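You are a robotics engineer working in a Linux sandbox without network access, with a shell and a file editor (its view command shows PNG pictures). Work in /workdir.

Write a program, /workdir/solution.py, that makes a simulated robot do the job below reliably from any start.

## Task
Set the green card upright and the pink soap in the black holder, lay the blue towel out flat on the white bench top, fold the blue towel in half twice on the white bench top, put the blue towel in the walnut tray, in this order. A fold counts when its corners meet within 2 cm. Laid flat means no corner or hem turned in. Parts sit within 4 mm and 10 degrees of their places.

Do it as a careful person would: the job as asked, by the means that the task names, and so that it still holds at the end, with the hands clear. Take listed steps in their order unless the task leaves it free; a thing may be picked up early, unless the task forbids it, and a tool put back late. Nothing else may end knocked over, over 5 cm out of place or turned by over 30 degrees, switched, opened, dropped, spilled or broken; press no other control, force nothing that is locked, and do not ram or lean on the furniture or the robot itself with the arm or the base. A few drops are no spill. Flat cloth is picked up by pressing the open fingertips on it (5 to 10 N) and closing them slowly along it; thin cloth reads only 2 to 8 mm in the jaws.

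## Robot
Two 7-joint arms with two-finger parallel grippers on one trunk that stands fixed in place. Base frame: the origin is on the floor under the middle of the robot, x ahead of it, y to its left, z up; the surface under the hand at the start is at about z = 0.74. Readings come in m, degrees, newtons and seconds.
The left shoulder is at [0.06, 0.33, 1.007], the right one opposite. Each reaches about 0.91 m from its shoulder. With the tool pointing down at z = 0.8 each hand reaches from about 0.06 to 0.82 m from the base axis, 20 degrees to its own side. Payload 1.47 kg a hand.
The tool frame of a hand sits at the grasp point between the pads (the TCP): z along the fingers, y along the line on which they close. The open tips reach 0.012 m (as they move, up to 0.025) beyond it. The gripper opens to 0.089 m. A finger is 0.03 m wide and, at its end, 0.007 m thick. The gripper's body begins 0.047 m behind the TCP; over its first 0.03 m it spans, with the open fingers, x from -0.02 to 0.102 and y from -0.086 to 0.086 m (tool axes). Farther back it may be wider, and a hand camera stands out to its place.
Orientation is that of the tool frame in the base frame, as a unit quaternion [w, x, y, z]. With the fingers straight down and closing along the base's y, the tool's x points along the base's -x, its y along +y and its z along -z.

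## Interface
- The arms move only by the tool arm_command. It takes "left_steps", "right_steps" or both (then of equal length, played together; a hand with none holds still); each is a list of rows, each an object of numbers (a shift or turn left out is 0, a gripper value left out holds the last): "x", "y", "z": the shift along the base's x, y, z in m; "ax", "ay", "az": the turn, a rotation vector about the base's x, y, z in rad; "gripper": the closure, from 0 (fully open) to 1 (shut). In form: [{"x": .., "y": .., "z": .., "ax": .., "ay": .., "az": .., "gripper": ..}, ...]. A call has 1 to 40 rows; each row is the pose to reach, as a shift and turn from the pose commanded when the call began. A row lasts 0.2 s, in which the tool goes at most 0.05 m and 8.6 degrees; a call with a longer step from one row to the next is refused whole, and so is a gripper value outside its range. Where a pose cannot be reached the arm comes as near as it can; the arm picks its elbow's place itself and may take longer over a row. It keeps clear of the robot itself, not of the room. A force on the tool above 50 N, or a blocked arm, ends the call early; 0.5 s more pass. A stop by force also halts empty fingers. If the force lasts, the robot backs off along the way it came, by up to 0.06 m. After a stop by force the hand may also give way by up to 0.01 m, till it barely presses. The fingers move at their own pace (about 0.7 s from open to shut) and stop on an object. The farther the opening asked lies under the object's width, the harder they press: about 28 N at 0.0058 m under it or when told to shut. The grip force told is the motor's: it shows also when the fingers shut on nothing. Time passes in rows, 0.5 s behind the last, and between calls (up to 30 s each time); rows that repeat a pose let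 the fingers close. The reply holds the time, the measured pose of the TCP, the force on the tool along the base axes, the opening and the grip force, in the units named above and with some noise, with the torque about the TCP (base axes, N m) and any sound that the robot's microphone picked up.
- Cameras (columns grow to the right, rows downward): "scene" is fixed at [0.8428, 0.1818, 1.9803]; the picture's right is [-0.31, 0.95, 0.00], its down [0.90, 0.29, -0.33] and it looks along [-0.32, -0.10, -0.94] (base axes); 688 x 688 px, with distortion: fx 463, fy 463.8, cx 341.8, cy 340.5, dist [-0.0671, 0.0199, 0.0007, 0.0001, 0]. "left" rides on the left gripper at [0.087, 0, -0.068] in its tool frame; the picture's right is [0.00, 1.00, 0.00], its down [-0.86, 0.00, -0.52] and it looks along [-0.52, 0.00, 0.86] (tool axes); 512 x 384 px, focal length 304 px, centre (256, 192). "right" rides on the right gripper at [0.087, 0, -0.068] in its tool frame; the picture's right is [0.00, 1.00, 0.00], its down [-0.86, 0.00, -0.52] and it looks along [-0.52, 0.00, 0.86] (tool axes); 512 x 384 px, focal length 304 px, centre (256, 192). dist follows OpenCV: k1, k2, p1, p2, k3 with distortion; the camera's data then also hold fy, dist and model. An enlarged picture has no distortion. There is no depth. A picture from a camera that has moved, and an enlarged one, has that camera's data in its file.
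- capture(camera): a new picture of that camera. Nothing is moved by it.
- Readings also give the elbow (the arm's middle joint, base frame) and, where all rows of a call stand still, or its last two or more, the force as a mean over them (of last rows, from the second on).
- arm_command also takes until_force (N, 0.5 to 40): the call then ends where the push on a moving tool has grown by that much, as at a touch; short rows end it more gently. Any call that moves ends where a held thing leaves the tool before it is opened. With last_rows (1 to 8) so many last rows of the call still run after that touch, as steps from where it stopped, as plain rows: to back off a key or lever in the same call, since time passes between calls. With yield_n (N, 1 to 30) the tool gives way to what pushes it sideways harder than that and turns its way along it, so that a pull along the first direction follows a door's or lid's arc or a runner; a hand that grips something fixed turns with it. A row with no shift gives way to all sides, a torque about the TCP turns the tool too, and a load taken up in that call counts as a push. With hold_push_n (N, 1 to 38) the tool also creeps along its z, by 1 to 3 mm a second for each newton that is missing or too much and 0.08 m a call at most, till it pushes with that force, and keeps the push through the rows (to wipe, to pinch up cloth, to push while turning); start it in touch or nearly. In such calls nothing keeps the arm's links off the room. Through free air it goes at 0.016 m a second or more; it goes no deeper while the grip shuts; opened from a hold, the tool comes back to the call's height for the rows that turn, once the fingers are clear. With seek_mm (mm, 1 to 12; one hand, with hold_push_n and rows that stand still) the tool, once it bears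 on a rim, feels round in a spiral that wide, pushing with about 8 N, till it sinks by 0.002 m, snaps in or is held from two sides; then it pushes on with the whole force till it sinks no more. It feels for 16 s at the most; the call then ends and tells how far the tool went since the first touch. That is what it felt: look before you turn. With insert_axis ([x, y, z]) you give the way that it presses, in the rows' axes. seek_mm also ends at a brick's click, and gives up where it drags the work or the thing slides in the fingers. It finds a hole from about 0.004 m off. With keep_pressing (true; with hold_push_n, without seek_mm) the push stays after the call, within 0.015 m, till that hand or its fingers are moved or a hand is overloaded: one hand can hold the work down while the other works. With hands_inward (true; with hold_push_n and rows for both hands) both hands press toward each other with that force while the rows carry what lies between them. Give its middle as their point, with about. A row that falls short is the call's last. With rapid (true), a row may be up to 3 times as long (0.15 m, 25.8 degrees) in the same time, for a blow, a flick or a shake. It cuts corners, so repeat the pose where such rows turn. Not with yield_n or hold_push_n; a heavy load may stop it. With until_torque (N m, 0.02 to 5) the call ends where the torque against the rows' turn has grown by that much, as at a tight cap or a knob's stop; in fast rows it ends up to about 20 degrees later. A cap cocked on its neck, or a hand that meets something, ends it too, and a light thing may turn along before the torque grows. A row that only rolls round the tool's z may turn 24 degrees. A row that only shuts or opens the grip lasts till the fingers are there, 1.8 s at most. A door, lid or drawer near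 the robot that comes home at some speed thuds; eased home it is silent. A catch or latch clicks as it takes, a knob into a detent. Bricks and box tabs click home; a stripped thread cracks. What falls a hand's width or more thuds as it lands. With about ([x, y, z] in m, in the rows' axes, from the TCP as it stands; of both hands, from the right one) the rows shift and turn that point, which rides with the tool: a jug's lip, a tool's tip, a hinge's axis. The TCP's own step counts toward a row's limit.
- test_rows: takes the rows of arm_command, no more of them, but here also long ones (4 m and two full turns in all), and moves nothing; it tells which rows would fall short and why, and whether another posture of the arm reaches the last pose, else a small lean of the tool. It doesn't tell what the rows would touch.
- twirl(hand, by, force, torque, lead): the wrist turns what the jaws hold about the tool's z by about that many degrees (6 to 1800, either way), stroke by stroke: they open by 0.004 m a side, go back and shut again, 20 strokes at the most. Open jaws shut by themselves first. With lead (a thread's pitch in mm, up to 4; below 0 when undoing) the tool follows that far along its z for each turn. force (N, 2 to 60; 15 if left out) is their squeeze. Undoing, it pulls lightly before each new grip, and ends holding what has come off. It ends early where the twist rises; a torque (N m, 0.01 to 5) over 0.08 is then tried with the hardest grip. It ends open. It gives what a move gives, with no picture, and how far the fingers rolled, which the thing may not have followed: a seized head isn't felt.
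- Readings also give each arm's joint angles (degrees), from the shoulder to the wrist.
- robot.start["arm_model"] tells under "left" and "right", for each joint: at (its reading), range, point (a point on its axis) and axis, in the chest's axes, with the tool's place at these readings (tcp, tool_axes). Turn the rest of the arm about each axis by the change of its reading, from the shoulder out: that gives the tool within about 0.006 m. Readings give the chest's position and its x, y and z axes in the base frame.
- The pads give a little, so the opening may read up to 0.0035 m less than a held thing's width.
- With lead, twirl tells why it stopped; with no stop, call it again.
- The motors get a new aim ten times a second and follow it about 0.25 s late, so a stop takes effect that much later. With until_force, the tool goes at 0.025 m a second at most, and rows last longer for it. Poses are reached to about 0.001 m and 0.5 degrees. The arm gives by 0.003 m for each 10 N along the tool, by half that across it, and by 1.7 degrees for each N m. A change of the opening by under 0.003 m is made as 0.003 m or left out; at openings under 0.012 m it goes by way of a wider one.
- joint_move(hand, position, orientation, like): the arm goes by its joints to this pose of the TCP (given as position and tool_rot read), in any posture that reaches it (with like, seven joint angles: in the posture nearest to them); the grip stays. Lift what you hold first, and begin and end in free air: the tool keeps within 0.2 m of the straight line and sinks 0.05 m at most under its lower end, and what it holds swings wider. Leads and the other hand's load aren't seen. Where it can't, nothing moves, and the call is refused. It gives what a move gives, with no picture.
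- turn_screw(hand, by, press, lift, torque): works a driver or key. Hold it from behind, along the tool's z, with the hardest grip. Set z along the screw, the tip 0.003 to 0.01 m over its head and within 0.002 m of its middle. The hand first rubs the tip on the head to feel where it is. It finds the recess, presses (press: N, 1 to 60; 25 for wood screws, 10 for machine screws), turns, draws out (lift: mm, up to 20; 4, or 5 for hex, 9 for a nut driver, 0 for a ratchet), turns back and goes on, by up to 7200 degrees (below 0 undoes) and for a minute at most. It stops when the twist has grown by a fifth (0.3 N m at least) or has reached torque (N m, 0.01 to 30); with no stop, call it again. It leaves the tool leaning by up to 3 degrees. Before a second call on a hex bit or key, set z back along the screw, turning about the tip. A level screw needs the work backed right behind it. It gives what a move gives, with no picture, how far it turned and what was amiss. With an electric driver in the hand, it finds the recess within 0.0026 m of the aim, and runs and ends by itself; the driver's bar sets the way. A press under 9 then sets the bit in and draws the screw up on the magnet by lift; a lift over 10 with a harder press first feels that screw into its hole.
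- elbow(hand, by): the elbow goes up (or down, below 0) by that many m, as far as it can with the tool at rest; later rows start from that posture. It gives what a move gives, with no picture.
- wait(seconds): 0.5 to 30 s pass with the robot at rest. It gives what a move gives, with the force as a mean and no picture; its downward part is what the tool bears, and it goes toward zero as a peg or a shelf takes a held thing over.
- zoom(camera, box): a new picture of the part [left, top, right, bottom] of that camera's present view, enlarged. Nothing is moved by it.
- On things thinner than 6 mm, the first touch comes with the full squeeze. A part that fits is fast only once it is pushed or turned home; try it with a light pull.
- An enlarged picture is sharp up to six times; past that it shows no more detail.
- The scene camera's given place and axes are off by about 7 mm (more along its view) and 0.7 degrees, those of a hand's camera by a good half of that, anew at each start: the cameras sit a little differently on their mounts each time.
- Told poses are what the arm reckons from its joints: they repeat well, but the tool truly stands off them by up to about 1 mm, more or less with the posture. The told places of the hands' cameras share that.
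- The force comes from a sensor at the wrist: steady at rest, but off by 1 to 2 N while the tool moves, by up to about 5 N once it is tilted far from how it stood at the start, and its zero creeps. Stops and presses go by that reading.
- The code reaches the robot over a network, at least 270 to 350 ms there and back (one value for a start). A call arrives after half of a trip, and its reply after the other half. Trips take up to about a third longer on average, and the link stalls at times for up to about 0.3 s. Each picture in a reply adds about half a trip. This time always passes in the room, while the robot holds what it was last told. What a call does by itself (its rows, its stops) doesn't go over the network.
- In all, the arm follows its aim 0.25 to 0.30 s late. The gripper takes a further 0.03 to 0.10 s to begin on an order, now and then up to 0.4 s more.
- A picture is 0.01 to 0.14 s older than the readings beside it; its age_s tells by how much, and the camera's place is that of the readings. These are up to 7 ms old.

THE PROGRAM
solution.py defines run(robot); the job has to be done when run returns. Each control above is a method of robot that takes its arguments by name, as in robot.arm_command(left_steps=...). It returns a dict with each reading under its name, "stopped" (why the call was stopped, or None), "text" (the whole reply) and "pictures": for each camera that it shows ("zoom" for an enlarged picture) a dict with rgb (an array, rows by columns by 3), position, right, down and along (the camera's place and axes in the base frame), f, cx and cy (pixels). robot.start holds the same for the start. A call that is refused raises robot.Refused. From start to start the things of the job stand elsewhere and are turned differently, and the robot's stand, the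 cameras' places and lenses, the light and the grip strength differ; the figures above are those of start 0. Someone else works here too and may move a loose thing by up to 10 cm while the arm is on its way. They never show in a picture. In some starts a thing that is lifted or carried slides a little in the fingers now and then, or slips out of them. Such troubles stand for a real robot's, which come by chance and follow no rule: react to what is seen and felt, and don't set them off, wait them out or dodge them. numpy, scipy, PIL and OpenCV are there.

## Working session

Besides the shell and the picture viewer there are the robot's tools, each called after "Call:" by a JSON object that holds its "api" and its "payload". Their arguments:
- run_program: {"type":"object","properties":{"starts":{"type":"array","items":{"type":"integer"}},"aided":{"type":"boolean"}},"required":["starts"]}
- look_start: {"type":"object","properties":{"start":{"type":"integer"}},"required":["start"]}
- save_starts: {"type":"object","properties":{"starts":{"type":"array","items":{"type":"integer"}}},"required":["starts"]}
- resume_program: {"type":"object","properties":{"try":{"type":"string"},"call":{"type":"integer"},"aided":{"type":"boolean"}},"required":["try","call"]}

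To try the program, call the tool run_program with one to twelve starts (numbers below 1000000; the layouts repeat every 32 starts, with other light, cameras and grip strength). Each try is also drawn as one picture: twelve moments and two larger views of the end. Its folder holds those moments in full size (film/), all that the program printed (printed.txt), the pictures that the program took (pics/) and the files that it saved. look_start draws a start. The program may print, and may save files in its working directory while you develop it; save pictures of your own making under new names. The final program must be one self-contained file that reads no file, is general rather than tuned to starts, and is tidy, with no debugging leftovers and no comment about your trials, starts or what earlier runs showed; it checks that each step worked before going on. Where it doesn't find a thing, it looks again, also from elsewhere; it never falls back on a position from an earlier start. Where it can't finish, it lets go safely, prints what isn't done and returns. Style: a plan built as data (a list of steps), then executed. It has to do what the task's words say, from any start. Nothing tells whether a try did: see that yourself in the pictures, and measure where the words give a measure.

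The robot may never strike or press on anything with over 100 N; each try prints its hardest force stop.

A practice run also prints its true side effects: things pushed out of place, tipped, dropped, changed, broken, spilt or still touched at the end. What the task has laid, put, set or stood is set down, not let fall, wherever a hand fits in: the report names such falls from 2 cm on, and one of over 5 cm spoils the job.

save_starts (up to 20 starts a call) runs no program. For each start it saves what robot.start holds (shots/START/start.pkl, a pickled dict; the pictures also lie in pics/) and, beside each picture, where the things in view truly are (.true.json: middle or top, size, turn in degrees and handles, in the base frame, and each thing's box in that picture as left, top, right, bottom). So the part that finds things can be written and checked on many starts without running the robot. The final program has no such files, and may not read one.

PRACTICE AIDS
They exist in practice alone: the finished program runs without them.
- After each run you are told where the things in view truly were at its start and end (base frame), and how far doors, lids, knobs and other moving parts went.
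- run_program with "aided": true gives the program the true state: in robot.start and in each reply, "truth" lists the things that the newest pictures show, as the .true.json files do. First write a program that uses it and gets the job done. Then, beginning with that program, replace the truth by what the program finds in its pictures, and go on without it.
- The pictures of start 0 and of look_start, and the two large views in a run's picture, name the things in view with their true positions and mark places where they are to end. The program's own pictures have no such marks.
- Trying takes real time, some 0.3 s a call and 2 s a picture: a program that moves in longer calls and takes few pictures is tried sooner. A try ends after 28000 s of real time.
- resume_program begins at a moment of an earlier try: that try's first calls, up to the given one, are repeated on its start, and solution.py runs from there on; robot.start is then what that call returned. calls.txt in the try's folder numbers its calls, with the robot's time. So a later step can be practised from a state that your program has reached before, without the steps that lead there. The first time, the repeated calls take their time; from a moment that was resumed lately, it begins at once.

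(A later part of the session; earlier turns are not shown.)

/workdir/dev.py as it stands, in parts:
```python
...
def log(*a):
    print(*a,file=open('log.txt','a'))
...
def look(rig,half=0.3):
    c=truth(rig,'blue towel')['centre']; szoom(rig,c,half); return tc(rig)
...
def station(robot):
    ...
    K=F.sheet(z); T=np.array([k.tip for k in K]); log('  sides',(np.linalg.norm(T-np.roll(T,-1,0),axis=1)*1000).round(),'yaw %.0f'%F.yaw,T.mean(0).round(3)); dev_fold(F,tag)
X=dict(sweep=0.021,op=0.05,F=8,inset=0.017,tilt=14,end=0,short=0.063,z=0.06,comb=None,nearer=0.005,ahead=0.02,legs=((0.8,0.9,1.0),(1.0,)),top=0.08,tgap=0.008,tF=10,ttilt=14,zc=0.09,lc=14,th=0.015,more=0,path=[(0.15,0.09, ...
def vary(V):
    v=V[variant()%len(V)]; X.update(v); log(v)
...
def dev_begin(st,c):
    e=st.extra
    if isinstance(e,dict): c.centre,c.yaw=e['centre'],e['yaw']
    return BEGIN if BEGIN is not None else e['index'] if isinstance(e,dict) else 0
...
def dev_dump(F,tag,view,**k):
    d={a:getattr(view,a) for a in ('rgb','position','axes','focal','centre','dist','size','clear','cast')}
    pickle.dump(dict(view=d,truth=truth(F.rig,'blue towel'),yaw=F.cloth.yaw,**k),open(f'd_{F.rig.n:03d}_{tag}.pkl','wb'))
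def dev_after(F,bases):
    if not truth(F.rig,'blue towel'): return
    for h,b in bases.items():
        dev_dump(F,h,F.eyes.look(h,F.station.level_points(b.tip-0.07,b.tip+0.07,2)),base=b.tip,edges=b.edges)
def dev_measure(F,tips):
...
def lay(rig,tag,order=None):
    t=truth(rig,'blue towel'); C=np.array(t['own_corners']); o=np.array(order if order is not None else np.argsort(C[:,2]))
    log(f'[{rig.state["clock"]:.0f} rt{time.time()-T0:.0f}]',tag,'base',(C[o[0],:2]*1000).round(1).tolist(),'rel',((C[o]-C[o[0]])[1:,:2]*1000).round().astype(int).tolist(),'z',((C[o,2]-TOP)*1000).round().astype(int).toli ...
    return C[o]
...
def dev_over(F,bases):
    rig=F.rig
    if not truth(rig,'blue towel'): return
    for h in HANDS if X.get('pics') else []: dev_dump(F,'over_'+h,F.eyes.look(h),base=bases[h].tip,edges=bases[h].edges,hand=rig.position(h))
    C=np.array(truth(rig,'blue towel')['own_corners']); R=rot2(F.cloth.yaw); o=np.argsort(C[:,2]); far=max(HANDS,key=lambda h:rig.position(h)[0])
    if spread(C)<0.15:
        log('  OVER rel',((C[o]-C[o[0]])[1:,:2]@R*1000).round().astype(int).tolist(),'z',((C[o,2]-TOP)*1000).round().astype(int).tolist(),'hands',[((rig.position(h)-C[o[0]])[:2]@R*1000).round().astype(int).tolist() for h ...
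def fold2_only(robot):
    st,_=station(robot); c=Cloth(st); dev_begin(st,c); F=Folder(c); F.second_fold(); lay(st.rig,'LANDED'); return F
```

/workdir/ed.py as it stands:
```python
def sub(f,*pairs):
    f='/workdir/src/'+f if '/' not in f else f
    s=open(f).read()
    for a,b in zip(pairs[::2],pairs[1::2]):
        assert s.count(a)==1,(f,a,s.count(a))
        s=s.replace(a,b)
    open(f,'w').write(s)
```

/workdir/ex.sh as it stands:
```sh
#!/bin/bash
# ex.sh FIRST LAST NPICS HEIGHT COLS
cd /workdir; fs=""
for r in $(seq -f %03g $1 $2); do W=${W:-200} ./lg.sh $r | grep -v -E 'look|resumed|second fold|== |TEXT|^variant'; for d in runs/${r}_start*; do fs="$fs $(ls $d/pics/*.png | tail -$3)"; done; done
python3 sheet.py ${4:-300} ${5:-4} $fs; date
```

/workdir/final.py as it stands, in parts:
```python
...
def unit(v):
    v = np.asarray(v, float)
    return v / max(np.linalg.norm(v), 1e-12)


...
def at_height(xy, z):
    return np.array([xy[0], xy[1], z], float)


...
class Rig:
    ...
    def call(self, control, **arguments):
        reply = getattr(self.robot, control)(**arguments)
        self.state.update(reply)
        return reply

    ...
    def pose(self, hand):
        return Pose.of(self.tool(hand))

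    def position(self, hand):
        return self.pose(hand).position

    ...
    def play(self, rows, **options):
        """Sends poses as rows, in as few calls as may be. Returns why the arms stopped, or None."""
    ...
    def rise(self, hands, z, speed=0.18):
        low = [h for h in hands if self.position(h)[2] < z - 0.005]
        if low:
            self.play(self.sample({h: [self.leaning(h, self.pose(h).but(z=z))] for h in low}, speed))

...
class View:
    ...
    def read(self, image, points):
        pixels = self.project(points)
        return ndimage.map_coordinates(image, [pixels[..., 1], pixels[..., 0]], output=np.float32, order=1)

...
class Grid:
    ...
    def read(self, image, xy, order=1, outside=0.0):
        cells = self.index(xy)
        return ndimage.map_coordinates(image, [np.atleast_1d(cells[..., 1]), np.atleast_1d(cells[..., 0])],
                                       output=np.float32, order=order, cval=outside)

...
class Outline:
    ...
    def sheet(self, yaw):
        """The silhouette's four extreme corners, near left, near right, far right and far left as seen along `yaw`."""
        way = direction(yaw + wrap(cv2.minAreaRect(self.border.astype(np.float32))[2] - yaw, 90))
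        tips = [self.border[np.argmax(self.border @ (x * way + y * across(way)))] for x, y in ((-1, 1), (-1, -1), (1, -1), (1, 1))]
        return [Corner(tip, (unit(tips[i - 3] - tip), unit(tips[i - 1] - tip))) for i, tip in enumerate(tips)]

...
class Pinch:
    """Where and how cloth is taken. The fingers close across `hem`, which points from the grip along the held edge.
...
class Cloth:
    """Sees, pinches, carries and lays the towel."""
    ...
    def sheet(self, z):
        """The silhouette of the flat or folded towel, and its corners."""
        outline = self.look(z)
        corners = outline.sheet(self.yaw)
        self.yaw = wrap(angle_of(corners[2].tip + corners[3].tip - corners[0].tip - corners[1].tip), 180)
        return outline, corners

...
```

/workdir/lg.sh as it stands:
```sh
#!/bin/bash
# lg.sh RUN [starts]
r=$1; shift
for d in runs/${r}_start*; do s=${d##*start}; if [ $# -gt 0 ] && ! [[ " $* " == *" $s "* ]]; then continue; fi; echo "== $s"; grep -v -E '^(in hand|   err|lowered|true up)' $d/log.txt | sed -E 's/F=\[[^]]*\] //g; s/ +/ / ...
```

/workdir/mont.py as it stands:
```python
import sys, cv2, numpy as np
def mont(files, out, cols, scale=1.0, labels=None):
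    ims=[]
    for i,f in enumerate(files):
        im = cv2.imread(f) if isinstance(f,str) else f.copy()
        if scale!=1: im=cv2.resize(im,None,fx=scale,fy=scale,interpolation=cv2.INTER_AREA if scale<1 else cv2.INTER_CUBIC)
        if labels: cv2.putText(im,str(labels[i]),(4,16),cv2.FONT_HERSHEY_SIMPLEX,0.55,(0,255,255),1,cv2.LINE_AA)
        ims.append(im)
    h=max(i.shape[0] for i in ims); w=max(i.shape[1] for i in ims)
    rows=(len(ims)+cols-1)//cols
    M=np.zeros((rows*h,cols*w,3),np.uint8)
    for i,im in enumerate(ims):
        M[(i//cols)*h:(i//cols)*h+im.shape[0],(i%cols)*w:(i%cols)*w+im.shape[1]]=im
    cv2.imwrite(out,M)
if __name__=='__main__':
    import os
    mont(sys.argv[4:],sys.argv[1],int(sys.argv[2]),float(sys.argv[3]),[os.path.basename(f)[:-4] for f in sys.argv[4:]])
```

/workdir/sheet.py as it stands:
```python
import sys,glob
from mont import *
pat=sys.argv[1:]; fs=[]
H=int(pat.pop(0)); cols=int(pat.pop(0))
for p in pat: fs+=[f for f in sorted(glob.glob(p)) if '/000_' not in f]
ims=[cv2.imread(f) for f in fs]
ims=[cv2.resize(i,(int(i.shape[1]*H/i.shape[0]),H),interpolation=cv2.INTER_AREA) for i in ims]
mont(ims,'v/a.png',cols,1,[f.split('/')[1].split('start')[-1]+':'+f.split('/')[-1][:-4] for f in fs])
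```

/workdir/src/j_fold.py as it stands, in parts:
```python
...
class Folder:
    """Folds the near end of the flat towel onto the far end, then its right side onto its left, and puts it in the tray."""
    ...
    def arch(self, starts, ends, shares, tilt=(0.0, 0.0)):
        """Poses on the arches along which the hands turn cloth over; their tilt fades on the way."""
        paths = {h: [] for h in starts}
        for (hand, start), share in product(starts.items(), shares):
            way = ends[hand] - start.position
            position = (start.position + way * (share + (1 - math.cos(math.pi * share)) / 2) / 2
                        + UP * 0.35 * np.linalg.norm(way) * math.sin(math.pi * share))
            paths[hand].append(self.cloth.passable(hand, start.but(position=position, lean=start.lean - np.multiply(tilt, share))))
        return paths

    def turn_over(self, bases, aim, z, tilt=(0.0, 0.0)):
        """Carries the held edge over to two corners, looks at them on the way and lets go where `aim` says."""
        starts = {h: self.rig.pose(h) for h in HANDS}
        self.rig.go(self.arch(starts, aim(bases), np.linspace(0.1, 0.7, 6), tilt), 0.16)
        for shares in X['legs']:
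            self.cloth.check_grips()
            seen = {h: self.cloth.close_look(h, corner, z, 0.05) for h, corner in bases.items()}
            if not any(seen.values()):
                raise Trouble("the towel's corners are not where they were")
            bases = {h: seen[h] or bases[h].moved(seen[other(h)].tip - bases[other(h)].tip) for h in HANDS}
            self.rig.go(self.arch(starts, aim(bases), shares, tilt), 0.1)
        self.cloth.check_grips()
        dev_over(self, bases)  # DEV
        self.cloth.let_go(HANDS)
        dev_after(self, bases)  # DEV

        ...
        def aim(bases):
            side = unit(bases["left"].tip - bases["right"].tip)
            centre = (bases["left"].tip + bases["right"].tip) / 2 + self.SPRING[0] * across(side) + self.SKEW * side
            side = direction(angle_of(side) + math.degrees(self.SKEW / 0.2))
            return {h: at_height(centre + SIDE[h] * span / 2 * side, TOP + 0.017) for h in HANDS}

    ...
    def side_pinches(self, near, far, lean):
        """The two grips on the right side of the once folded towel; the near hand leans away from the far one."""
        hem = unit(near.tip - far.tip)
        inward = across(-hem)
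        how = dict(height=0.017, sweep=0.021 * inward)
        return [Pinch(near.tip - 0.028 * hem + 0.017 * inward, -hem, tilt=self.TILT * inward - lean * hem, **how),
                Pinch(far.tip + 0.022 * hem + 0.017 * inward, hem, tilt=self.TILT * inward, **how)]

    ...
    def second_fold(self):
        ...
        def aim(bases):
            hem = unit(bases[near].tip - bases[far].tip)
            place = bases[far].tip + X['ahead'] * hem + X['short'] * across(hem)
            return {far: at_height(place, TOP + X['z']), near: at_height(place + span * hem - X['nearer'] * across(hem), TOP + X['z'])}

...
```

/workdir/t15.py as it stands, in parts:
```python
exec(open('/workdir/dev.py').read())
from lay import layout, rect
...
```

Call:
{"api": "resume_program", "payload": {"try": "087_start57", "call": 233, "aided": true}}

```text
start 57: the program ran to its end; ended at 577 s after 20 calls; force stops 0; side effects: none; picture: runs/091_start57/film.png
truly, at the start (base frame, m): black holder middle [0.454, 0.364, 0.755], turned 7.0 degrees; green card middle [0.608, 0.286, 0.783], turned -75.0 degrees; pink soap middle [0.418, 0.2, 0.749], turned -164.0 degrees; blue towel middle [0.457, 0.03, 0.761], its own corners [[0.387, 0.034, 0.743], [0.47, -0.077, 0.743], [0.591, 0.126, 0.743], [0.344, 0.035, 0.766]], 28% lying open; white bench top top [0.629, 0.0, 0.74], turned -90.0 degrees; tray top [0.563, -0.332, 0.745], turned -75.0 degrees; cream card middle [0.648, 0.297, 0.783], turned -75.0 degrees; oak card rack middle [0.649, 0.297, 0.751], turned -75.0 degrees; red card middle [0.689, 0.309, 0.783], turned -75.0 degrees; walnut tray middle [0.563, -0.332, 0.752], turned -75.0 degrees
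truly, at the end (base frame, m): black holder middle [0.454, 0.364, 0.755], turned 7.0 degrees; green card middle [0.45, 0.398, 0.791], turned 7.0 degrees; pink soap middle [0.456, 0.346, 0.765], turned -173.0 degrees; blue towel middle [0.523, 0.093, 0.753], its own corners [[0.627, 0.18, 0.751], [0.629, 0.167, 0.748], [0.629, 0.158, 0.743], [0.63, 0.146, 0.76]], 28% lying open; white bench top top [0.629, 0.0, 0.74], turned -90.0 degrees; tray top [0.563, -0.332, 0.745], turned -75.0 degrees; cream card middle [0.649, 0.297, 0.783], turned -75.0 degrees; oak card rack middle [0.649, 0.298, 0.751], turned -75.0 degrees; red card middle [0.689, 0.309, 0.783], turned -75.0 degrees
```

```bash
cd /workdir; ./ex.sh 90 91 4 380 4
```

```text
{'short': 0.058}
 close 118 left doubt 0.1 moved [-6. 3.] #2 d218.9
 close 119 right doubt 5.3 moved [-1. 1.] #2 d0.5
[274.5 rt226] pinched lean [14, 14] l: p=[ 0.435 -0.087 0.744] o=0.0109 r: p=[ 0.603 -0.089 0.745] o=0.0082
 close 123 left doubt 2.9 moved [-6. 4.] #0 d220.5
 close 124 right doubt 5.9 moved [-0. 4.] #0 d2.2
 close 126 left doubt 4.6 moved [-0. -0.] #0 d220.7
 close 127 right doubt 8.4 moved [-1. -1.] #0 d1.8
 OVER rel [[-6, 7], [-8, -53], [-11, -51]] z [3, 10, 59, 79] hands [[-27, -50], [-195, -51]] seen [-7.0, 8.0] base [627.0, 169.0] [0.0062, 0.0109]
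[289 rt284] LANDED base [627.0, 169.0] rel [[-6, 7], [-8, 10], [-9, -8]] z [3, 9, 14, 22] SPREAD 18.0 top 0.774
{'short': 0.058}
 close 237 left doubt 0.3 moved [-2. 3.] #3 d212.1
 close 238 right doubt 6.5 moved [-2. 1.] #3 d0.5
[561.2 rt724] pinched lean [14, 14] l: p=[ 0.444 -0.099 0.744] o=0.0137 r: p=[ 0.605 -0.099 0.745] o=0.0082
 close 242 left doubt 1.9 moved [-7. 4.] #1 d222.1
 close 243 right doubt 2.8 moved [-0. 7.] #1 d2.6
 close 245 left doubt 4.1 moved [ 1. -1.] #1 d221.6
 close 246 right doubt 5.0 moved [-0. -1.] #1 d1.7
 OVER rel [[-1, 8], [-5, -50], [2, -48]] z [3, 11, 68, 77] hands [[-20, -48], [-180, -53]] seen [-2.0, 10.0] base [629.0, 159.0] [0.0062, 0.0137]
[576 rt778] LANDED base [629.0, 158.0] rel [[0, 9], [-2, 22], [1, -12]] z [3, 8, 11, 20] SPREAD 34.1 top 0.775
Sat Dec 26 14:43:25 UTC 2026
```

View /workdir/v/a.png

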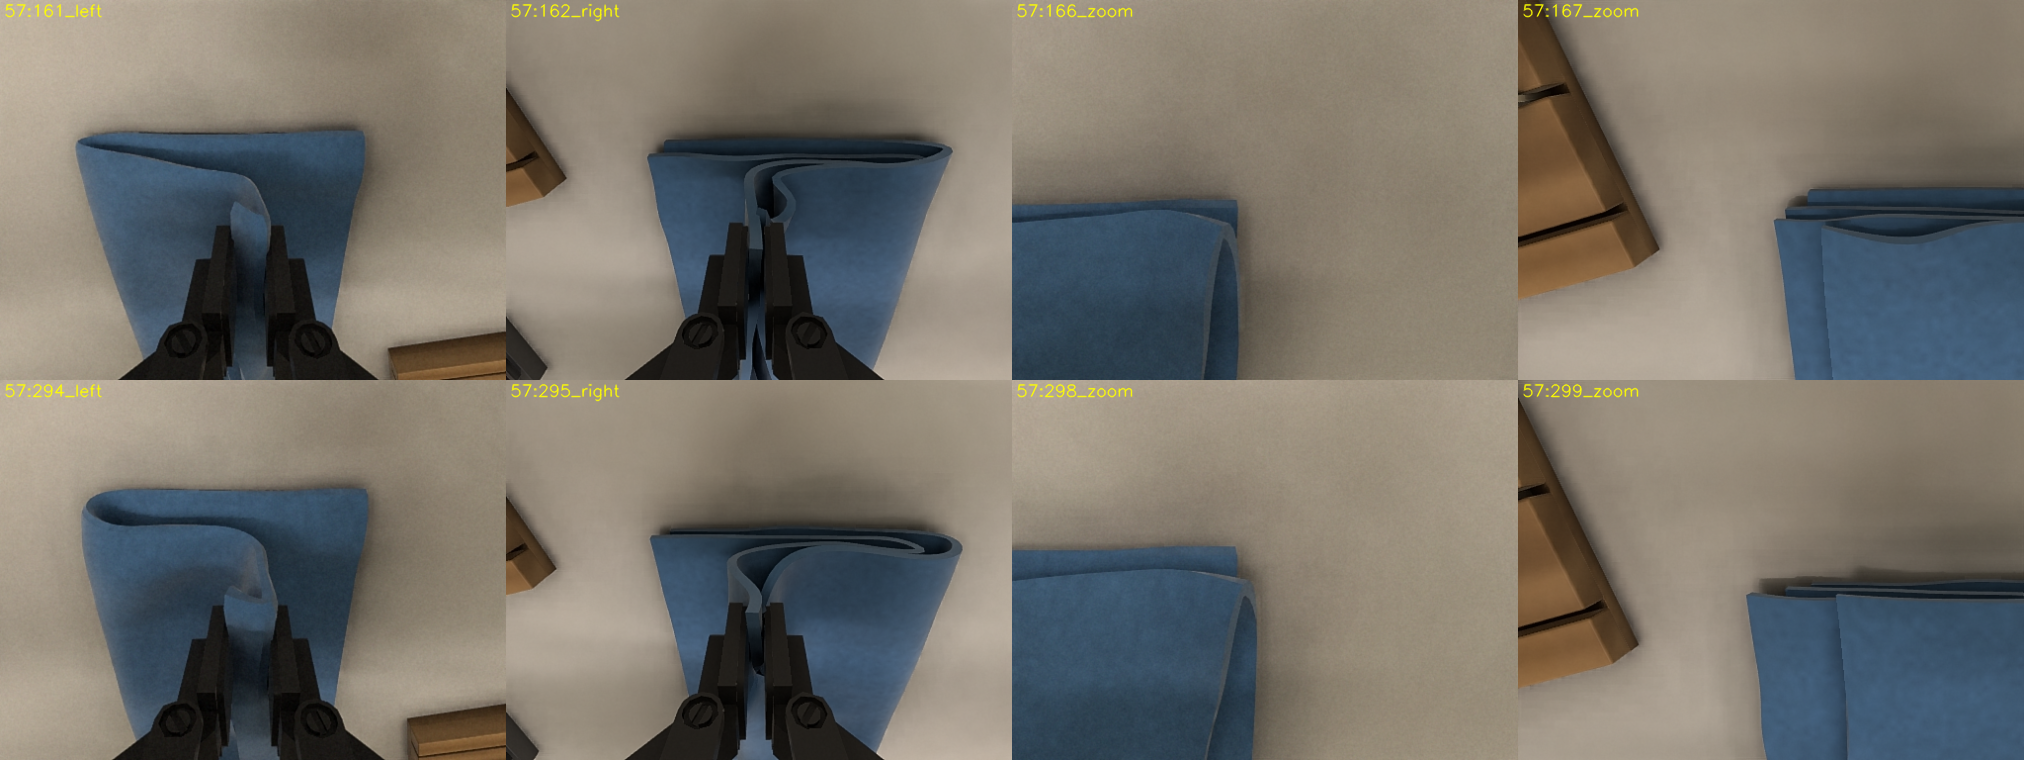

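```bash
cd /workdir; python3 - <<'EOF'
from ed import sub
sub('j_fold.py',"UP * 0.35 * np.linalg.norm(way)","UP * X['peak'] * np.linalg.norm(way)",
'''        self.rig.go(self.arch(starts, aim(bases), np.linspace(0.1, 0.7, 6), tilt), 0.16)
''','''        for shares in X['first']:  # DEV
            dev_film(self)  # DEV
            self.rig.go(self.arch(starts, aim(bases), shares, tilt), X['speed'])
        dev_film(self)  # DEV
''')
sub('/workdir/dev.py',"ahead=0.02,legs","ahead=0.02,peak=0.35,speed=0.16,first=[np.linspace(0.1, 0.7, 6)],legs",
"    for h in HANDS if X.get('pics') else []: dev_dump(F,'over_'+h,F.eyes.look(h),base=bases[h].tip,edges=bases[h].edges,hand=rig.position(h))\n","    rig.call('capture',camera=max(HANDS,key=lambda h:rig.position(h)[0]))\n",
"    for h,b in bases.items():\n        dev_dump(F,h,","    for h,b in bases.items():\n        if h==max(HANDS,key=lambda h:F.rig.position(h)[0]): dev_dump(F,h,")
EOF
cat >> dev.py <<'EOF'
def dev_film(F):
    if X.get('film'): F.rig.call('capture',camera=max(HANDS,key=lambda h:F.rig.position(h)[0]))
EOF
cat > solution.py <<'EOF'
exec(open('/workdir/dev.py').read())
X.update(nearer=0,film=1,first=[(0.1,0.22),(0.34,0.46),(0.58,0.7)],legs=[(0.8,0.9,1.0)])
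def run(robot):
    vary([dict(short=0.058),dict(short=0.062,peak=0.47,z=0.065)])
    fold2_only(robot)
EOF
echo 0 > variant
```

```text
(no output)
```

Call:
{"api": "resume_program", "payload": {"try": "087_start57", "call": 233, "aided": true}}

```text
start 57: the program ran to its end; ended at 579 s after 21 calls; force stops 0; side effects: none; picture: runs/092_start57/film.png
truly, at the start (base frame, m): black holder middle [0.454, 0.364, 0.755], turned 7.0 degrees; green card middle [0.608, 0.286, 0.783], turned -75.0 degrees; pink soap middle [0.418, 0.2, 0.749], turned -164.0 degrees; blue towel middle [0.457, 0.03, 0.761], its own corners [[0.387, 0.034, 0.743], [0.47, -0.077, 0.743], [0.591, 0.126, 0.743], [0.344, 0.035, 0.766]], 28% lying open; white bench top top [0.629, 0.0, 0.74], turned -90.0 degrees; tray top [0.563, -0.332, 0.745], turned -75.0 degrees; cream card middle [0.648, 0.297, 0.783], turned -75.0 degrees; oak card rack middle [0.649, 0.297, 0.751], turned -75.0 degrees; red card middle [0.689, 0.309, 0.783], turned -75.0 degrees; walnut tray middle [0.563, -0.332, 0.752], turned -75.0 degrees
truly, at the end (base frame, m): black holder middle [0.454, 0.364, 0.755], turned 7.0 degrees; green card middle [0.45, 0.398, 0.791], turned 7.0 degrees; pink soap middle [0.456, 0.346, 0.765], turned -173.0 degrees; blue towel middle [0.523, 0.09, 0.751], its own corners [[0.631, 0.166, 0.754], [0.629, 0.167, 0.749], [0.629, 0.158, 0.743], [0.627, 0.148, 0.76]], 26% lying open; white bench top top [0.629, 0.0, 0.74], turned -90.0 degrees; tray top [0.563, -0.332, 0.745], turned -75.0 degrees; cream card middle [0.649, 0.297, 0.783], turned -75.0 degrees; oak card rack middle [0.649, 0.298, 0.751], turned -75.0 degrees; red card middle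 [0.689, 0.309, 0.783], turned -75.0 degrees
```

Call:
{"api": "resume_program", "payload": {"try": "087_start57", "call": 233, "aided": true}}

```text
start 57: the program ran to its end; ended at 577 s after 21 calls; force stops 0; side effects: none; picture: runs/093_start57/film.png
truly, at the start (base frame, m): black holder middle [0.454, 0.364, 0.755], turned 7.0 degrees; green card middle [0.608, 0.286, 0.783], turned -75.0 degrees; pink soap middle [0.418, 0.2, 0.749], turned -164.0 degrees; blue towel middle [0.457, 0.03, 0.761], its own corners [[0.387, 0.034, 0.743], [0.47, -0.077, 0.743], [0.591, 0.126, 0.743], [0.344, 0.035, 0.766]], 28% lying open; white bench top top [0.629, 0.0, 0.74], turned -90.0 degrees; tray top [0.563, -0.332, 0.745], turned -75.0 degrees; cream card middle [0.648, 0.297, 0.783], turned -75.0 degrees; oak card rack middle [0.649, 0.297, 0.751], turned -75.0 degrees; red card middle [0.689, 0.309, 0.783], turned -75.0 degrees; walnut tray middle [0.563, -0.332, 0.752], turned -75.0 degrees
truly, at the end (base frame, m): black holder middle [0.454, 0.364, 0.755], turned 7.0 degrees; green card middle [0.45, 0.398, 0.791], turned 7.0 degrees; pink soap middle [0.456, 0.346, 0.765], turned -173.0 degrees; blue towel middle [0.525, 0.091, 0.752], its own corners [[0.636, 0.166, 0.754], [0.629, 0.165, 0.748], [0.629, 0.157, 0.743], [0.633, 0.144, 0.76]], 28% lying open; white bench top top [0.629, 0.0, 0.74], turned -90.0 degrees; tray top [0.563, -0.332, 0.745], turned -75.0 degrees; cream card middle [0.649, 0.297, 0.783], turned -75.0 degrees; oak card rack middle [0.649, 0.298, 0.751], turned -75.0 degrees; red card middle [0.689, 0.309, 0.783], turned -75.0 degrees
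```

```bash
cd /workdir; ./lg.sh 092 | grep -E 'OVER|LANDED|pinched|^\{'; ./lg.sh 093 | grep -E 'OVER|LANDED|pinched|^\{'; python3 sheet.py 300 5 'runs/092*/pics/*_right.png' 'runs/093*/pics/*_right.png'
```

```text
{'short': 0.058}
[561.2 rt43] pinched lean [14, 14] l: p=[ 0.444 -0.1 0.744] o=0.014 r: p=[ 0.606 -0.098 0.745] o=0.0074
 OVER rel [[-1, 9], [-4, -49], [2, -47]] z [3, 11, 67, 77] hands [[-20, -48], [-182, -51]] seen [-1.0, 11.0] base [629.0, 158.0] [0.0062, 0.014]
[578 rt103] LANDED base [629.0, 158.0] rel [[0, 9], [2, 8], [-2, -10]] z [3, 9, 14, 20] SPREAD 19.1 top 0.775
{'short': 0.062, 'peak': 0.47, 'z': 0.065}
[561.9 rt44] pinched lean [14, 14] l: p=[ 0.444 -0.1 0.744] o=0.0137 r: p=[ 0.605 -0.098 0.745] o=0.009
 OVER rel [[-1, 9], [-4, -54], [4, -51]] z [3, 11, 75, 83] hands [[-19, -52], [-181, -55]] seen [-2.0, 10.0] base [629.0, 157.0] [0.0086, 0.0137]
[576 rt93] LANDED base [629.0, 157.0] rel [[0, 8], [7, 9], [4, -13]] z [3, 8, 14, 20] SPREAD 22.2 top 0.781
```

View /workdir/v/a.png

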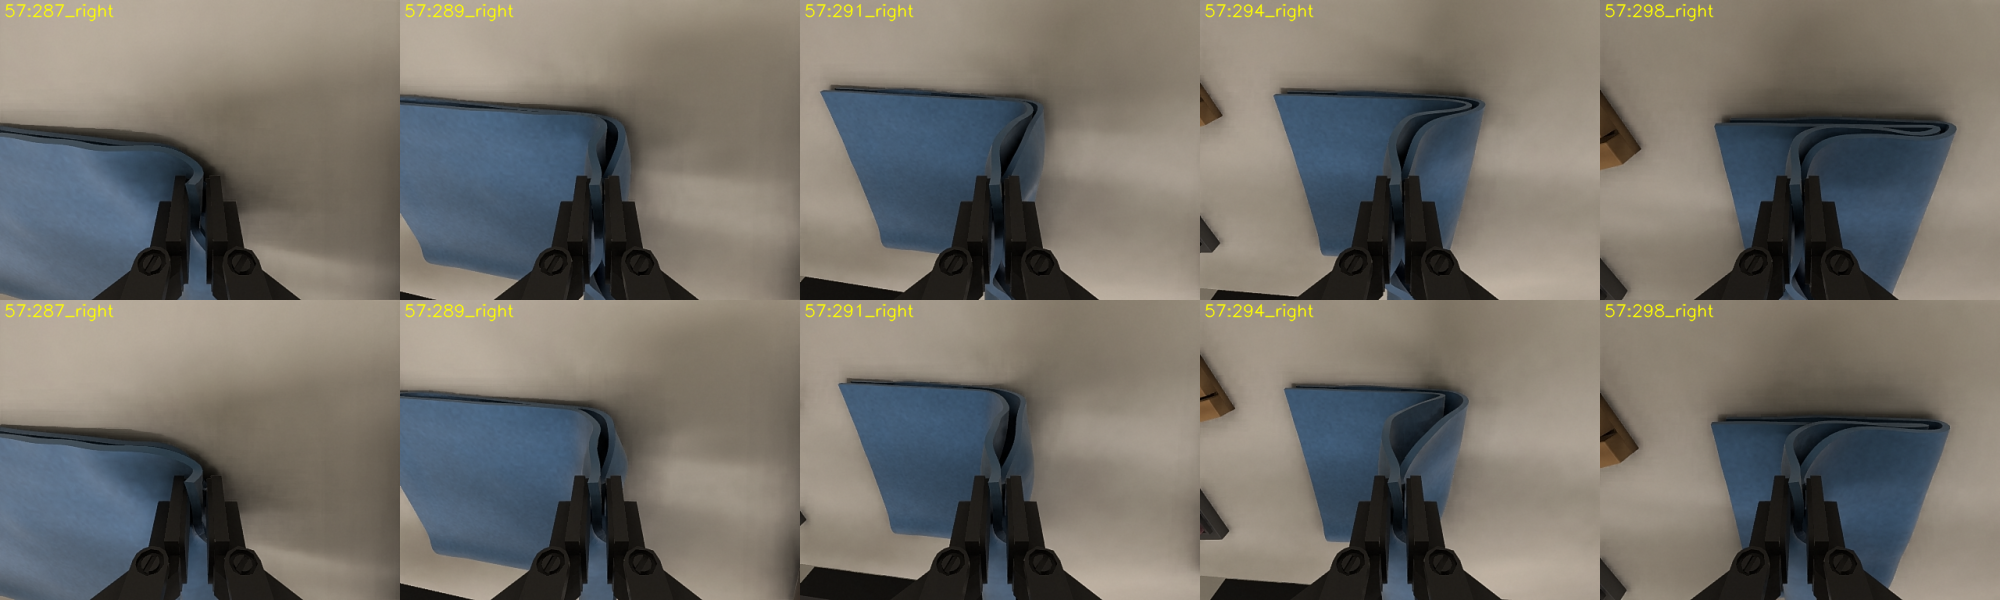

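```bash
cd /workdir; python3 - <<'EOF'
from ed import sub
sub('j_fold.py','''        dev_over(self, bases)  # DEV
''','''        dev_over(self, bases)  # DEV
        dev_release(self, starts)  # DEV
''',"lean=start.lean - np.multiply(tilt, share))","lean=start.lean - np.multiply(tilt, share) * (1 - X['end'] / 14))")
EOF
cat >> dev.py <<'EOF'
def dev_release(F,starts):
    rig=F.rig
    if not X.get('rel'): return
    P={h:rig.pose(h) for h in HANDS}; way=at_height(unit(sum(P[h].position-starts[h].position for h in HANDS)[:2]),0)
    rig.play({h:[p.but(way*f+UP*u,opening=o) for f,u,o in X['rel']] for h,p in P.items()}); F.cloth.holding.clear(); rig.rise(HANDS,TOP+0.14)
def quick2(robot):
    st,_=station(robot); c=Cloth(st); dev_begin(st,c); F=Folder(c); F.second_fold(); lay(st.rig,'LANDED'); return F
EOF
cat > ev.sh <<'EOF'
#!/bin/bash
cd /workdir; fs=""
for r in $(seq -f %03g $1 $2); do cat runs/${r}_*/log.txt | grep -E 'OVER|LANDED|^\{|Error|TROUBLE' | cut -c1-210 | sed 's/base \[[^]]*\]//'; for d in runs/${r}_start*; do fs="$fs $(ls $d/pics/*.png | tail -2)"; done; done
python3 sheet.py 240 6 $fs; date
EOF
chmod +x ev.sh
cat > solution.py <<'EOF'
exec(open('/workdir/dev.py').read())
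X.update(nearer=0,legs=[(0.8,0.9,1.0)],short=0.054,speed=0.1)
SW=[(0,0,None),(0.006,0,0.02),(0.012,0,0.03),(0.022,0,0.05),(0.035,0.003,0.07),(0.035,0.003,0.07)]
def run(robot):
    vary([dict(),dict(rel=SW),dict(rel=SW,z=0.08,short=0.076,peak=0.42),dict(rel=SW,end=-35,z=0.055,short=0.04),dict(rel=SW,end=14),dict(rel=SW,z=0.045,short=0.045,peak=0.42)])
    fold2_only(robot)
EOF
echo 0 > variant
```

```text
(no output)
```

Call:
{"api": "resume_program", "payload": {"try": "087_start57", "call": 233, "aided": true}}

```text
start 57: the program ran to its end; ended at 572 s after 15 calls; force stops 0; side effects: none; picture: runs/094_start57/film.png
truly, at the start (base frame, m): black holder middle [0.454, 0.364, 0.755], turned 7.0 degrees; green card middle [0.608, 0.286, 0.783], turned -75.0 degrees; pink soap middle [0.418, 0.2, 0.749], turned -164.0 degrees; blue towel middle [0.457, 0.03, 0.761], its own corners [[0.387, 0.034, 0.743], [0.47, -0.077, 0.743], [0.591, 0.126, 0.743], [0.344, 0.035, 0.766]], 28% lying open; white bench top top [0.629, 0.0, 0.74], turned -90.0 degrees; tray top [0.563, -0.332, 0.745], turned -75.0 degrees; cream card middle [0.648, 0.297, 0.783], turned -75.0 degrees; oak card rack middle [0.649, 0.297, 0.751], turned -75.0 degrees; red card middle [0.689, 0.309, 0.783], turned -75.0 degrees; walnut tray middle [0.563, -0.332, 0.752], turned -75.0 degrees
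truly, at the end (base frame, m): black holder middle [0.454, 0.364, 0.755], turned 7.0 degrees; green card middle [0.45, 0.398, 0.791], turned 7.0 degrees; pink soap middle [0.456, 0.346, 0.765], turned -173.0 degrees; blue towel middle [0.523, 0.09, 0.751], its own corners [[0.631, 0.168, 0.754], [0.629, 0.166, 0.749], [0.629, 0.158, 0.743], [0.628, 0.147, 0.76]], 27% lying open; white bench top top [0.629, 0.0, 0.74], turned -90.0 degrees; tray top [0.563, -0.332, 0.745], turned -75.0 degrees; cream card middle [0.649, 0.297, 0.783], turned -75.0 degrees; oak card rack middle [0.649, 0.298, 0.751], turned -75.0 degrees; red card middle [0.689, 0.309, 0.783], turned -75.0 degrees
```

Call:
{"api": "resume_program", "payload": {"try": "087_start57", "call": 233, "aided": true}}

```text
start 57: the program ran to its end; ended at 574 s after 16 calls; force stops 0; side effects: none; picture: runs/095_start57/film.png
truly, at the start (base frame, m): black holder middle [0.454, 0.364, 0.755], turned 7.0 degrees; green card middle [0.608, 0.286, 0.783], turned -75.0 degrees; pink soap middle [0.418, 0.2, 0.749], turned -164.0 degrees; blue towel middle [0.457, 0.03, 0.761], its own corners [[0.387, 0.034, 0.743], [0.47, -0.077, 0.743], [0.591, 0.126, 0.743], [0.344, 0.035, 0.766]], 28% lying open; white bench top top [0.629, 0.0, 0.74], turned -90.0 degrees; tray top [0.563, -0.332, 0.745], turned -75.0 degrees; cream card middle [0.648, 0.297, 0.783], turned -75.0 degrees; oak card rack middle [0.649, 0.297, 0.751], turned -75.0 degrees; red card middle [0.689, 0.309, 0.783], turned -75.0 degrees; walnut tray middle [0.563, -0.332, 0.752], turned -75.0 degrees
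truly, at the end (base frame, m): black holder middle [0.454, 0.364, 0.755], turned 7.0 degrees; green card middle [0.45, 0.398, 0.791], turned 7.0 degrees; pink soap middle [0.456, 0.346, 0.765], turned -173.0 degrees; blue towel middle [0.524, 0.091, 0.752], its own corners [[0.632, 0.171, 0.754], [0.628, 0.167, 0.748], [0.629, 0.158, 0.743], [0.63, 0.146, 0.76]], 27% lying open; white bench top top [0.629, 0.0, 0.74], turned -90.0 degrees; tray top [0.563, -0.332, 0.745], turned -75.0 degrees; cream card middle [0.649, 0.297, 0.783], turned -75.0 degrees; red card middle [0.689, 0.309, 0.783], turned -75.0 degrees; oak card rack middle [0.649, 0.298, 0.751], turned -75.0 degrees
```

Call:
{"api": "resume_program", "payload": {"try": "087_start57", "call": 233, "aided": true}}

```text
start 57: the program ran to its end; ended at 576 s after 16 calls; force stops 0; side effects: none; picture: runs/096_start57/film.png
truly, at the start (base frame, m): black holder middle [0.454, 0.364, 0.755], turned 7.0 degrees; green card middle [0.608, 0.286, 0.783], turned -75.0 degrees; pink soap middle [0.418, 0.2, 0.749], turned -164.0 degrees; blue towel middle [0.457, 0.03, 0.761], its own corners [[0.387, 0.034, 0.743], [0.47, -0.077, 0.743], [0.591, 0.126, 0.743], [0.344, 0.035, 0.766]], 28% lying open; white bench top top [0.629, 0.0, 0.74], turned -90.0 degrees; tray top [0.563, -0.332, 0.745], turned -75.0 degrees; cream card middle [0.648, 0.297, 0.783], turned -75.0 degrees; oak card rack middle [0.649, 0.297, 0.751], turned -75.0 degrees; red card middle [0.689, 0.309, 0.783], turned -75.0 degrees; walnut tray middle [0.563, -0.332, 0.752], turned -75.0 degrees
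truly, at the end (base frame, m): black holder middle [0.454, 0.364, 0.755], turned 7.0 degrees; green card middle [0.45, 0.398, 0.791], turned 7.0 degrees; pink soap middle [0.456, 0.346, 0.765], turned -173.0 degrees; blue towel middle [0.523, 0.086, 0.751], its own corners [[0.627, 0.166, 0.754], [0.629, 0.166, 0.749], [0.629, 0.157, 0.743], [0.629, 0.136, 0.76]], 27% lying open; white bench top top [0.629, 0.0, 0.74], turned -90.0 degrees; tray top [0.563, -0.332, 0.745], turned -75.0 degrees; cream card middle [0.649, 0.297, 0.783], turned -75.0 degrees; red card middle [0.689, 0.309, 0.783], turned -75.0 degrees; oak card rack middle [0.649, 0.298, 0.751], turned -75.0 degrees
```

Call:
{"api": "resume_program", "payload": {"try": "087_start57", "call": 233, "aided": true}}

```text
start 57: the program ran to its end; ended at 576 s after 16 calls; force stops 0; side effects: none; picture: runs/097_start57/film.png
truly, at the start (base frame, m): black holder middle [0.454, 0.364, 0.755], turned 7.0 degrees; green card middle [0.608, 0.286, 0.783], turned -75.0 degrees; pink soap middle [0.418, 0.2, 0.749], turned -164.0 degrees; blue towel middle [0.457, 0.03, 0.761], its own corners [[0.387, 0.034, 0.743], [0.47, -0.077, 0.743], [0.591, 0.126, 0.743], [0.344, 0.035, 0.766]], 28% lying open; white bench top top [0.629, 0.0, 0.74], turned -90.0 degrees; tray top [0.563, -0.332, 0.745], turned -75.0 degrees; cream card middle [0.648, 0.297, 0.783], turned -75.0 degrees; oak card rack middle [0.649, 0.297, 0.751], turned -75.0 degrees; red card middle [0.689, 0.309, 0.783], turned -75.0 degrees; walnut tray middle [0.563, -0.332, 0.752], turned -75.0 degrees
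truly, at the end (base frame, m): black holder middle [0.454, 0.364, 0.755], turned 7.0 degrees; green card middle [0.45, 0.398, 0.791], turned 7.0 degrees; pink soap middle [0.456, 0.346, 0.765], turned -173.0 degrees; blue towel middle [0.525, 0.097, 0.753], its own corners [[0.64, 0.173, 0.753], [0.629, 0.168, 0.749], [0.629, 0.16, 0.743], [0.633, 0.156, 0.76]], 28% lying open; white bench top top [0.629, 0.0, 0.74], turned -90.0 degrees; tray top [0.563, -0.332, 0.745], turned -75.0 degrees; cream card middle [0.649, 0.297, 0.783], turned -75.0 degrees; oak card rack middle [0.649, 0.298, 0.751], turned -75.0 degrees; red card middle [0.689, 0.309, 0.783], turned -75.0 degrees
```

Call:
{"api": "resume_program", "payload": {"try": "087_start57", "call": 233, "aided": true}}

```text
start 57: the program ran to its end; ended at 574 s after 16 calls; force stops 0; side effects: none; picture: runs/098_start57/film.png
truly, at the start (base frame, m): black holder middle [0.454, 0.364, 0.755], turned 7.0 degrees; green card middle [0.608, 0.286, 0.783], turned -75.0 degrees; pink soap middle [0.418, 0.2, 0.749], turned -164.0 degrees; blue towel middle [0.457, 0.03, 0.761], its own corners [[0.387, 0.034, 0.743], [0.47, -0.077, 0.743], [0.591, 0.126, 0.743], [0.344, 0.035, 0.766]], 28% lying open; white bench top top [0.629, 0.0, 0.74], turned -90.0 degrees; tray top [0.563, -0.332, 0.745], turned -75.0 degrees; cream card middle [0.648, 0.297, 0.783], turned -75.0 degrees; oak card rack middle [0.649, 0.297, 0.751], turned -75.0 degrees; red card middle [0.689, 0.309, 0.783], turned -75.0 degrees; walnut tray middle [0.563, -0.332, 0.752], turned -75.0 degrees
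truly, at the end (base frame, m): black holder middle [0.454, 0.364, 0.755], turned 7.0 degrees; green card middle [0.45, 0.398, 0.791], turned 7.0 degrees; pink soap middle [0.456, 0.346, 0.765], turned -173.0 degrees; blue towel middle [0.524, 0.095, 0.753], its own corners [[0.633, 0.175, 0.753], [0.629, 0.167, 0.748], [0.629, 0.158, 0.743], [0.629, 0.153, 0.76]], 28% lying open; white bench top top [0.629, 0.0, 0.74], turned -90.0 degrees; tray top [0.563, -0.332, 0.745], turned -75.0 degrees; cream card middle [0.649, 0.297, 0.783], turned -75.0 degrees; red card middle [0.689, 0.309, 0.783], turned -75.0 degrees; oak card rack middle [0.649, 0.298, 0.751], turned -75.0 degrees
```

Call:
{"api": "resume_program", "payload": {"try": "087_start57", "call": 233, "aided": true}}

```text
start 57: the program ran to its end; ended at 578 s after 16 calls; force stops 0; side effects: none; picture: runs/099_start57/film.png
truly, at the start (base frame, m): black holder middle [0.454, 0.364, 0.755], turned 7.0 degrees; green card middle [0.608, 0.286, 0.783], turned -75.0 degrees; pink soap middle [0.418, 0.2, 0.749], turned -164.0 degrees; blue towel middle [0.457, 0.03, 0.761], its own corners [[0.387, 0.034, 0.743], [0.47, -0.077, 0.743], [0.591, 0.126, 0.743], [0.344, 0.035, 0.766]], 28% lying open; white bench top top [0.629, 0.0, 0.74], turned -90.0 degrees; tray top [0.563, -0.332, 0.745], turned -75.0 degrees; cream card middle [0.648, 0.297, 0.783], turned -75.0 degrees; oak card rack middle [0.649, 0.297, 0.751], turned -75.0 degrees; red card middle [0.689, 0.309, 0.783], turned -75.0 degrees; walnut tray middle [0.563, -0.332, 0.752], turned -75.0 degrees
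truly, at the end (base frame, m): black holder middle [0.454, 0.364, 0.755], turned 7.0 degrees; green card middle [0.45, 0.398, 0.791], turned 7.0 degrees; pink soap middle [0.456, 0.346, 0.765], turned -173.0 degrees; blue towel middle [0.524, 0.093, 0.753], its own corners [[0.636, 0.171, 0.754], [0.629, 0.166, 0.749], [0.629, 0.158, 0.743], [0.63, 0.148, 0.76]], 27% lying open; white bench top top [0.629, 0.0, 0.74], turned -90.0 degrees; tray top [0.563, -0.332, 0.745], turned -75.0 degrees; cream card middle [0.649, 0.297, 0.783], turned -75.0 degrees; red card middle [0.689, 0.309, 0.783], turned -75.0 degrees; oak card rack middle [0.649, 0.298, 0.751], turned -75.0 degrees
```

```bash
cd /workdir; ./ev.sh 94 99 | sed 's/\[(0, 0, None).*0.07)\]/SW/'
```

```text
{}
  OVER rel [[0, 8], [-4, -45], [2, -43]] z [3, 11, 68, 78] hands [[-20, -44], [-181, -48]] seen [-2.0, 11.0]  [0.0074, 0.0137]
[571 rt97] LANDED  rel [[0, 8], [2, 10], [-1, -11]] z [3, 9, 14, 20] SPREAD 21.2 top 0.777
{'rel': SW}
  OVER rel [[-1, 9], [-4, -45], [2, -43]] z [3, 11, 68, 77] hands [[-20, -44], [-181, -47]] seen [-1.0, 11.0]  [0.0074, 0.014]
[574 rt83] LANDED  rel [[-1, 9], [3, 13], [1, -12]] z [3, 8, 14, 20] SPREAD 25.1 top 0.777
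{'rel': SW, 'z': 0.08, 'short': 0.076, 'peak': 0.42}
  OVER rel [[-1, 8], [-4, -68], [4, -65]] z [3, 11, 90, 98] hands [[-19, -66], [-181, -70]] seen [-1.0, 10.0]  [0.0082, 0.0144]
[575 rt80] LANDED  rel [[0, 9], [-2, 9], [0, -21]] z [3, 9, 14, 20] SPREAD 30.1 top 0.78
{'rel': SW, 'end': -35, 'z': 0.055, 'short': 0.04}
  OVER rel [[0, 8], [-8, -27], [-3, -22]] z [3, 11, 66, 76] hands [[-20, -29], [-174, -32]] seen [-1.0, 10.0]  [0.0082, 0.0117]
[576 rt89] LANDED  rel [[0, 8], [11, 13], [4, -4]] z [3, 9, 13, 20] SPREAD 18.4 top 0.784
{'rel': SW, 'end': 14}
  OVER rel [[-1, 9], [-4, -46], [3, -46]] z [3, 11, 66, 78] hands [[-21, -43], [-181, -48]] seen [-2.0, 11.0]  [0.0082, 0.0137]
[574 rt78] LANDED  rel [[0, 9], [4, 17], [0, -5]] z [3, 8, 13, 20] SPREAD 22.4 top 0.776
{'rel': SW, 'z': 0.045, 'short': 0.045, 'peak': 0.42}
  OVER rel [[-1, 8], [-7, -36], [1, -34]] z [3, 11, 55, 64] hands [[-21, -34], [-181, -38]] seen [-1.0, 11.0]  [0.0074, 0.0137]
[578 rt89] LANDED  rel [[0, 8], [7, 13], [1, -10]] z [3, 9, 14, 20] SPREAD 23.8 top 0.779
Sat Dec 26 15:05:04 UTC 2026
```

View /workdir/v/a.png

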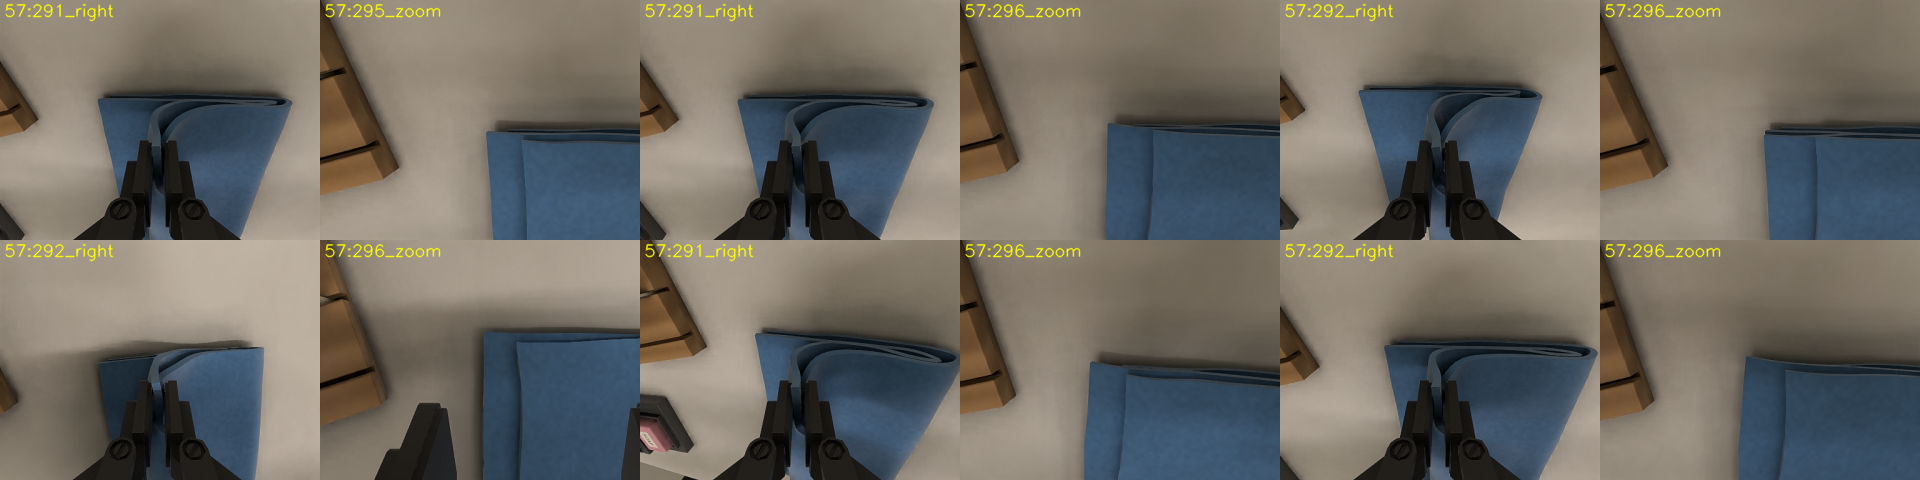

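```bash
cd /workdir; grep -h -E "top-base" runs/0{49,50,51}*/log.txt | cut -c1-150; python3 - <<'EOF'
from ed import sub
sub('j_fold.py','''        how = dict(height=0.017, sweep=0.021 * inward)
        return [Pinch(near.tip - 0.028 * hem + 0.017 * inward, -hem, tilt=self.TILT * inward - lean * hem, **how),
                Pinch(far.tip + 0.022 * hem + 0.017 * inward, hem, tilt=self.TILT * inward, **how)]''',
'''        how = dict(height=0.017, sweep=X['sweep'] * inward)
        return [Pinch(near.tip - 0.028 * hem + 0.017 * inward, -hem, tilt=self.TILT * inward - lean * hem, **how),
                Pinch(far.tip + 0.022 * hem + X['inset'] * inward, hem, X['op'], tilt=X['tilt'] * inward, **how)]''')
EOF
cat > solution.py <<'EOF'
exec(open('/workdir/dev.py').read())
X.update(nearer=0,legs=[(0.8,0.9,1.0)],short=0.054,speed=0.12,film=1)
def run(robot):
    vary([dict(inset=0.029,tilt=7,short=0.06),dict(inset=0.029,tilt=7,sweep=0,short=0.06),dict(inset=0.042,tilt=0,sweep=0,short=0.075,z=0.07),dict(sweep=-0.021)])
    fold2_only(robot)
EOF
echo 0 > variant; sed -i 's/tail -2/tail -${NP:-2}/; s/240 6/240 ${COLS:-6}/' ev.sh
```

```text
[237 rt84] down top-base L,R [[-49, 7], [-40, 9]] z [18, 19, 5, 3] open 0.52
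[248 rt103] FOLD1 top-base L,R [[-10, 9], [2, 13]] z [12, 13, 4, 3] open 0.52
```

Call:
{"api": "resume_program", "payload": {"try": "087_start57", "call": 233, "aided": true}}

```text
start 57: the program ran to its end; ended at 575 s after 17 calls; force stops 0; side effects: none; picture: runs/100_start57/film.png
truly, at the start (base frame, m): black holder middle [0.454, 0.364, 0.755], turned 7.0 degrees; green card middle [0.608, 0.286, 0.783], turned -75.0 degrees; pink soap middle [0.418, 0.2, 0.749], turned -164.0 degrees; blue towel middle [0.457, 0.03, 0.761], its own corners [[0.387, 0.034, 0.743], [0.47, -0.077, 0.743], [0.591, 0.126, 0.743], [0.344, 0.035, 0.766]], 28% lying open; white bench top top [0.629, 0.0, 0.74], turned -90.0 degrees; tray top [0.563, -0.332, 0.745], turned -75.0 degrees; cream card middle [0.648, 0.297, 0.783], turned -75.0 degrees; oak card rack middle [0.649, 0.297, 0.751], turned -75.0 degrees; red card middle [0.689, 0.309, 0.783], turned -75.0 degrees; walnut tray middle [0.563, -0.332, 0.752], turned -75.0 degrees
truly, at the end (base frame, m): black holder middle [0.454, 0.364, 0.755], turned 7.0 degrees; green card middle [0.45, 0.398, 0.791], turned 7.0 degrees; pink soap middle [0.456, 0.346, 0.765], turned -173.0 degrees; blue towel middle [0.527, 0.095, 0.752], its own corners [[0.643, 0.169, 0.755], [0.628, 0.167, 0.75], [0.629, 0.159, 0.743], [0.635, 0.154, 0.76]], 28% lying open; white bench top top [0.629, 0.0, 0.74], turned -90.0 degrees; tray top [0.563, -0.332, 0.745], turned -75.0 degrees; cream card middle [0.649, 0.297, 0.783], turned -75.0 degrees; oak card rack middle [0.649, 0.298, 0.751], turned -75.0 degrees; red card middle [0.689, 0.309, 0.783], turned -75.0 degrees
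```

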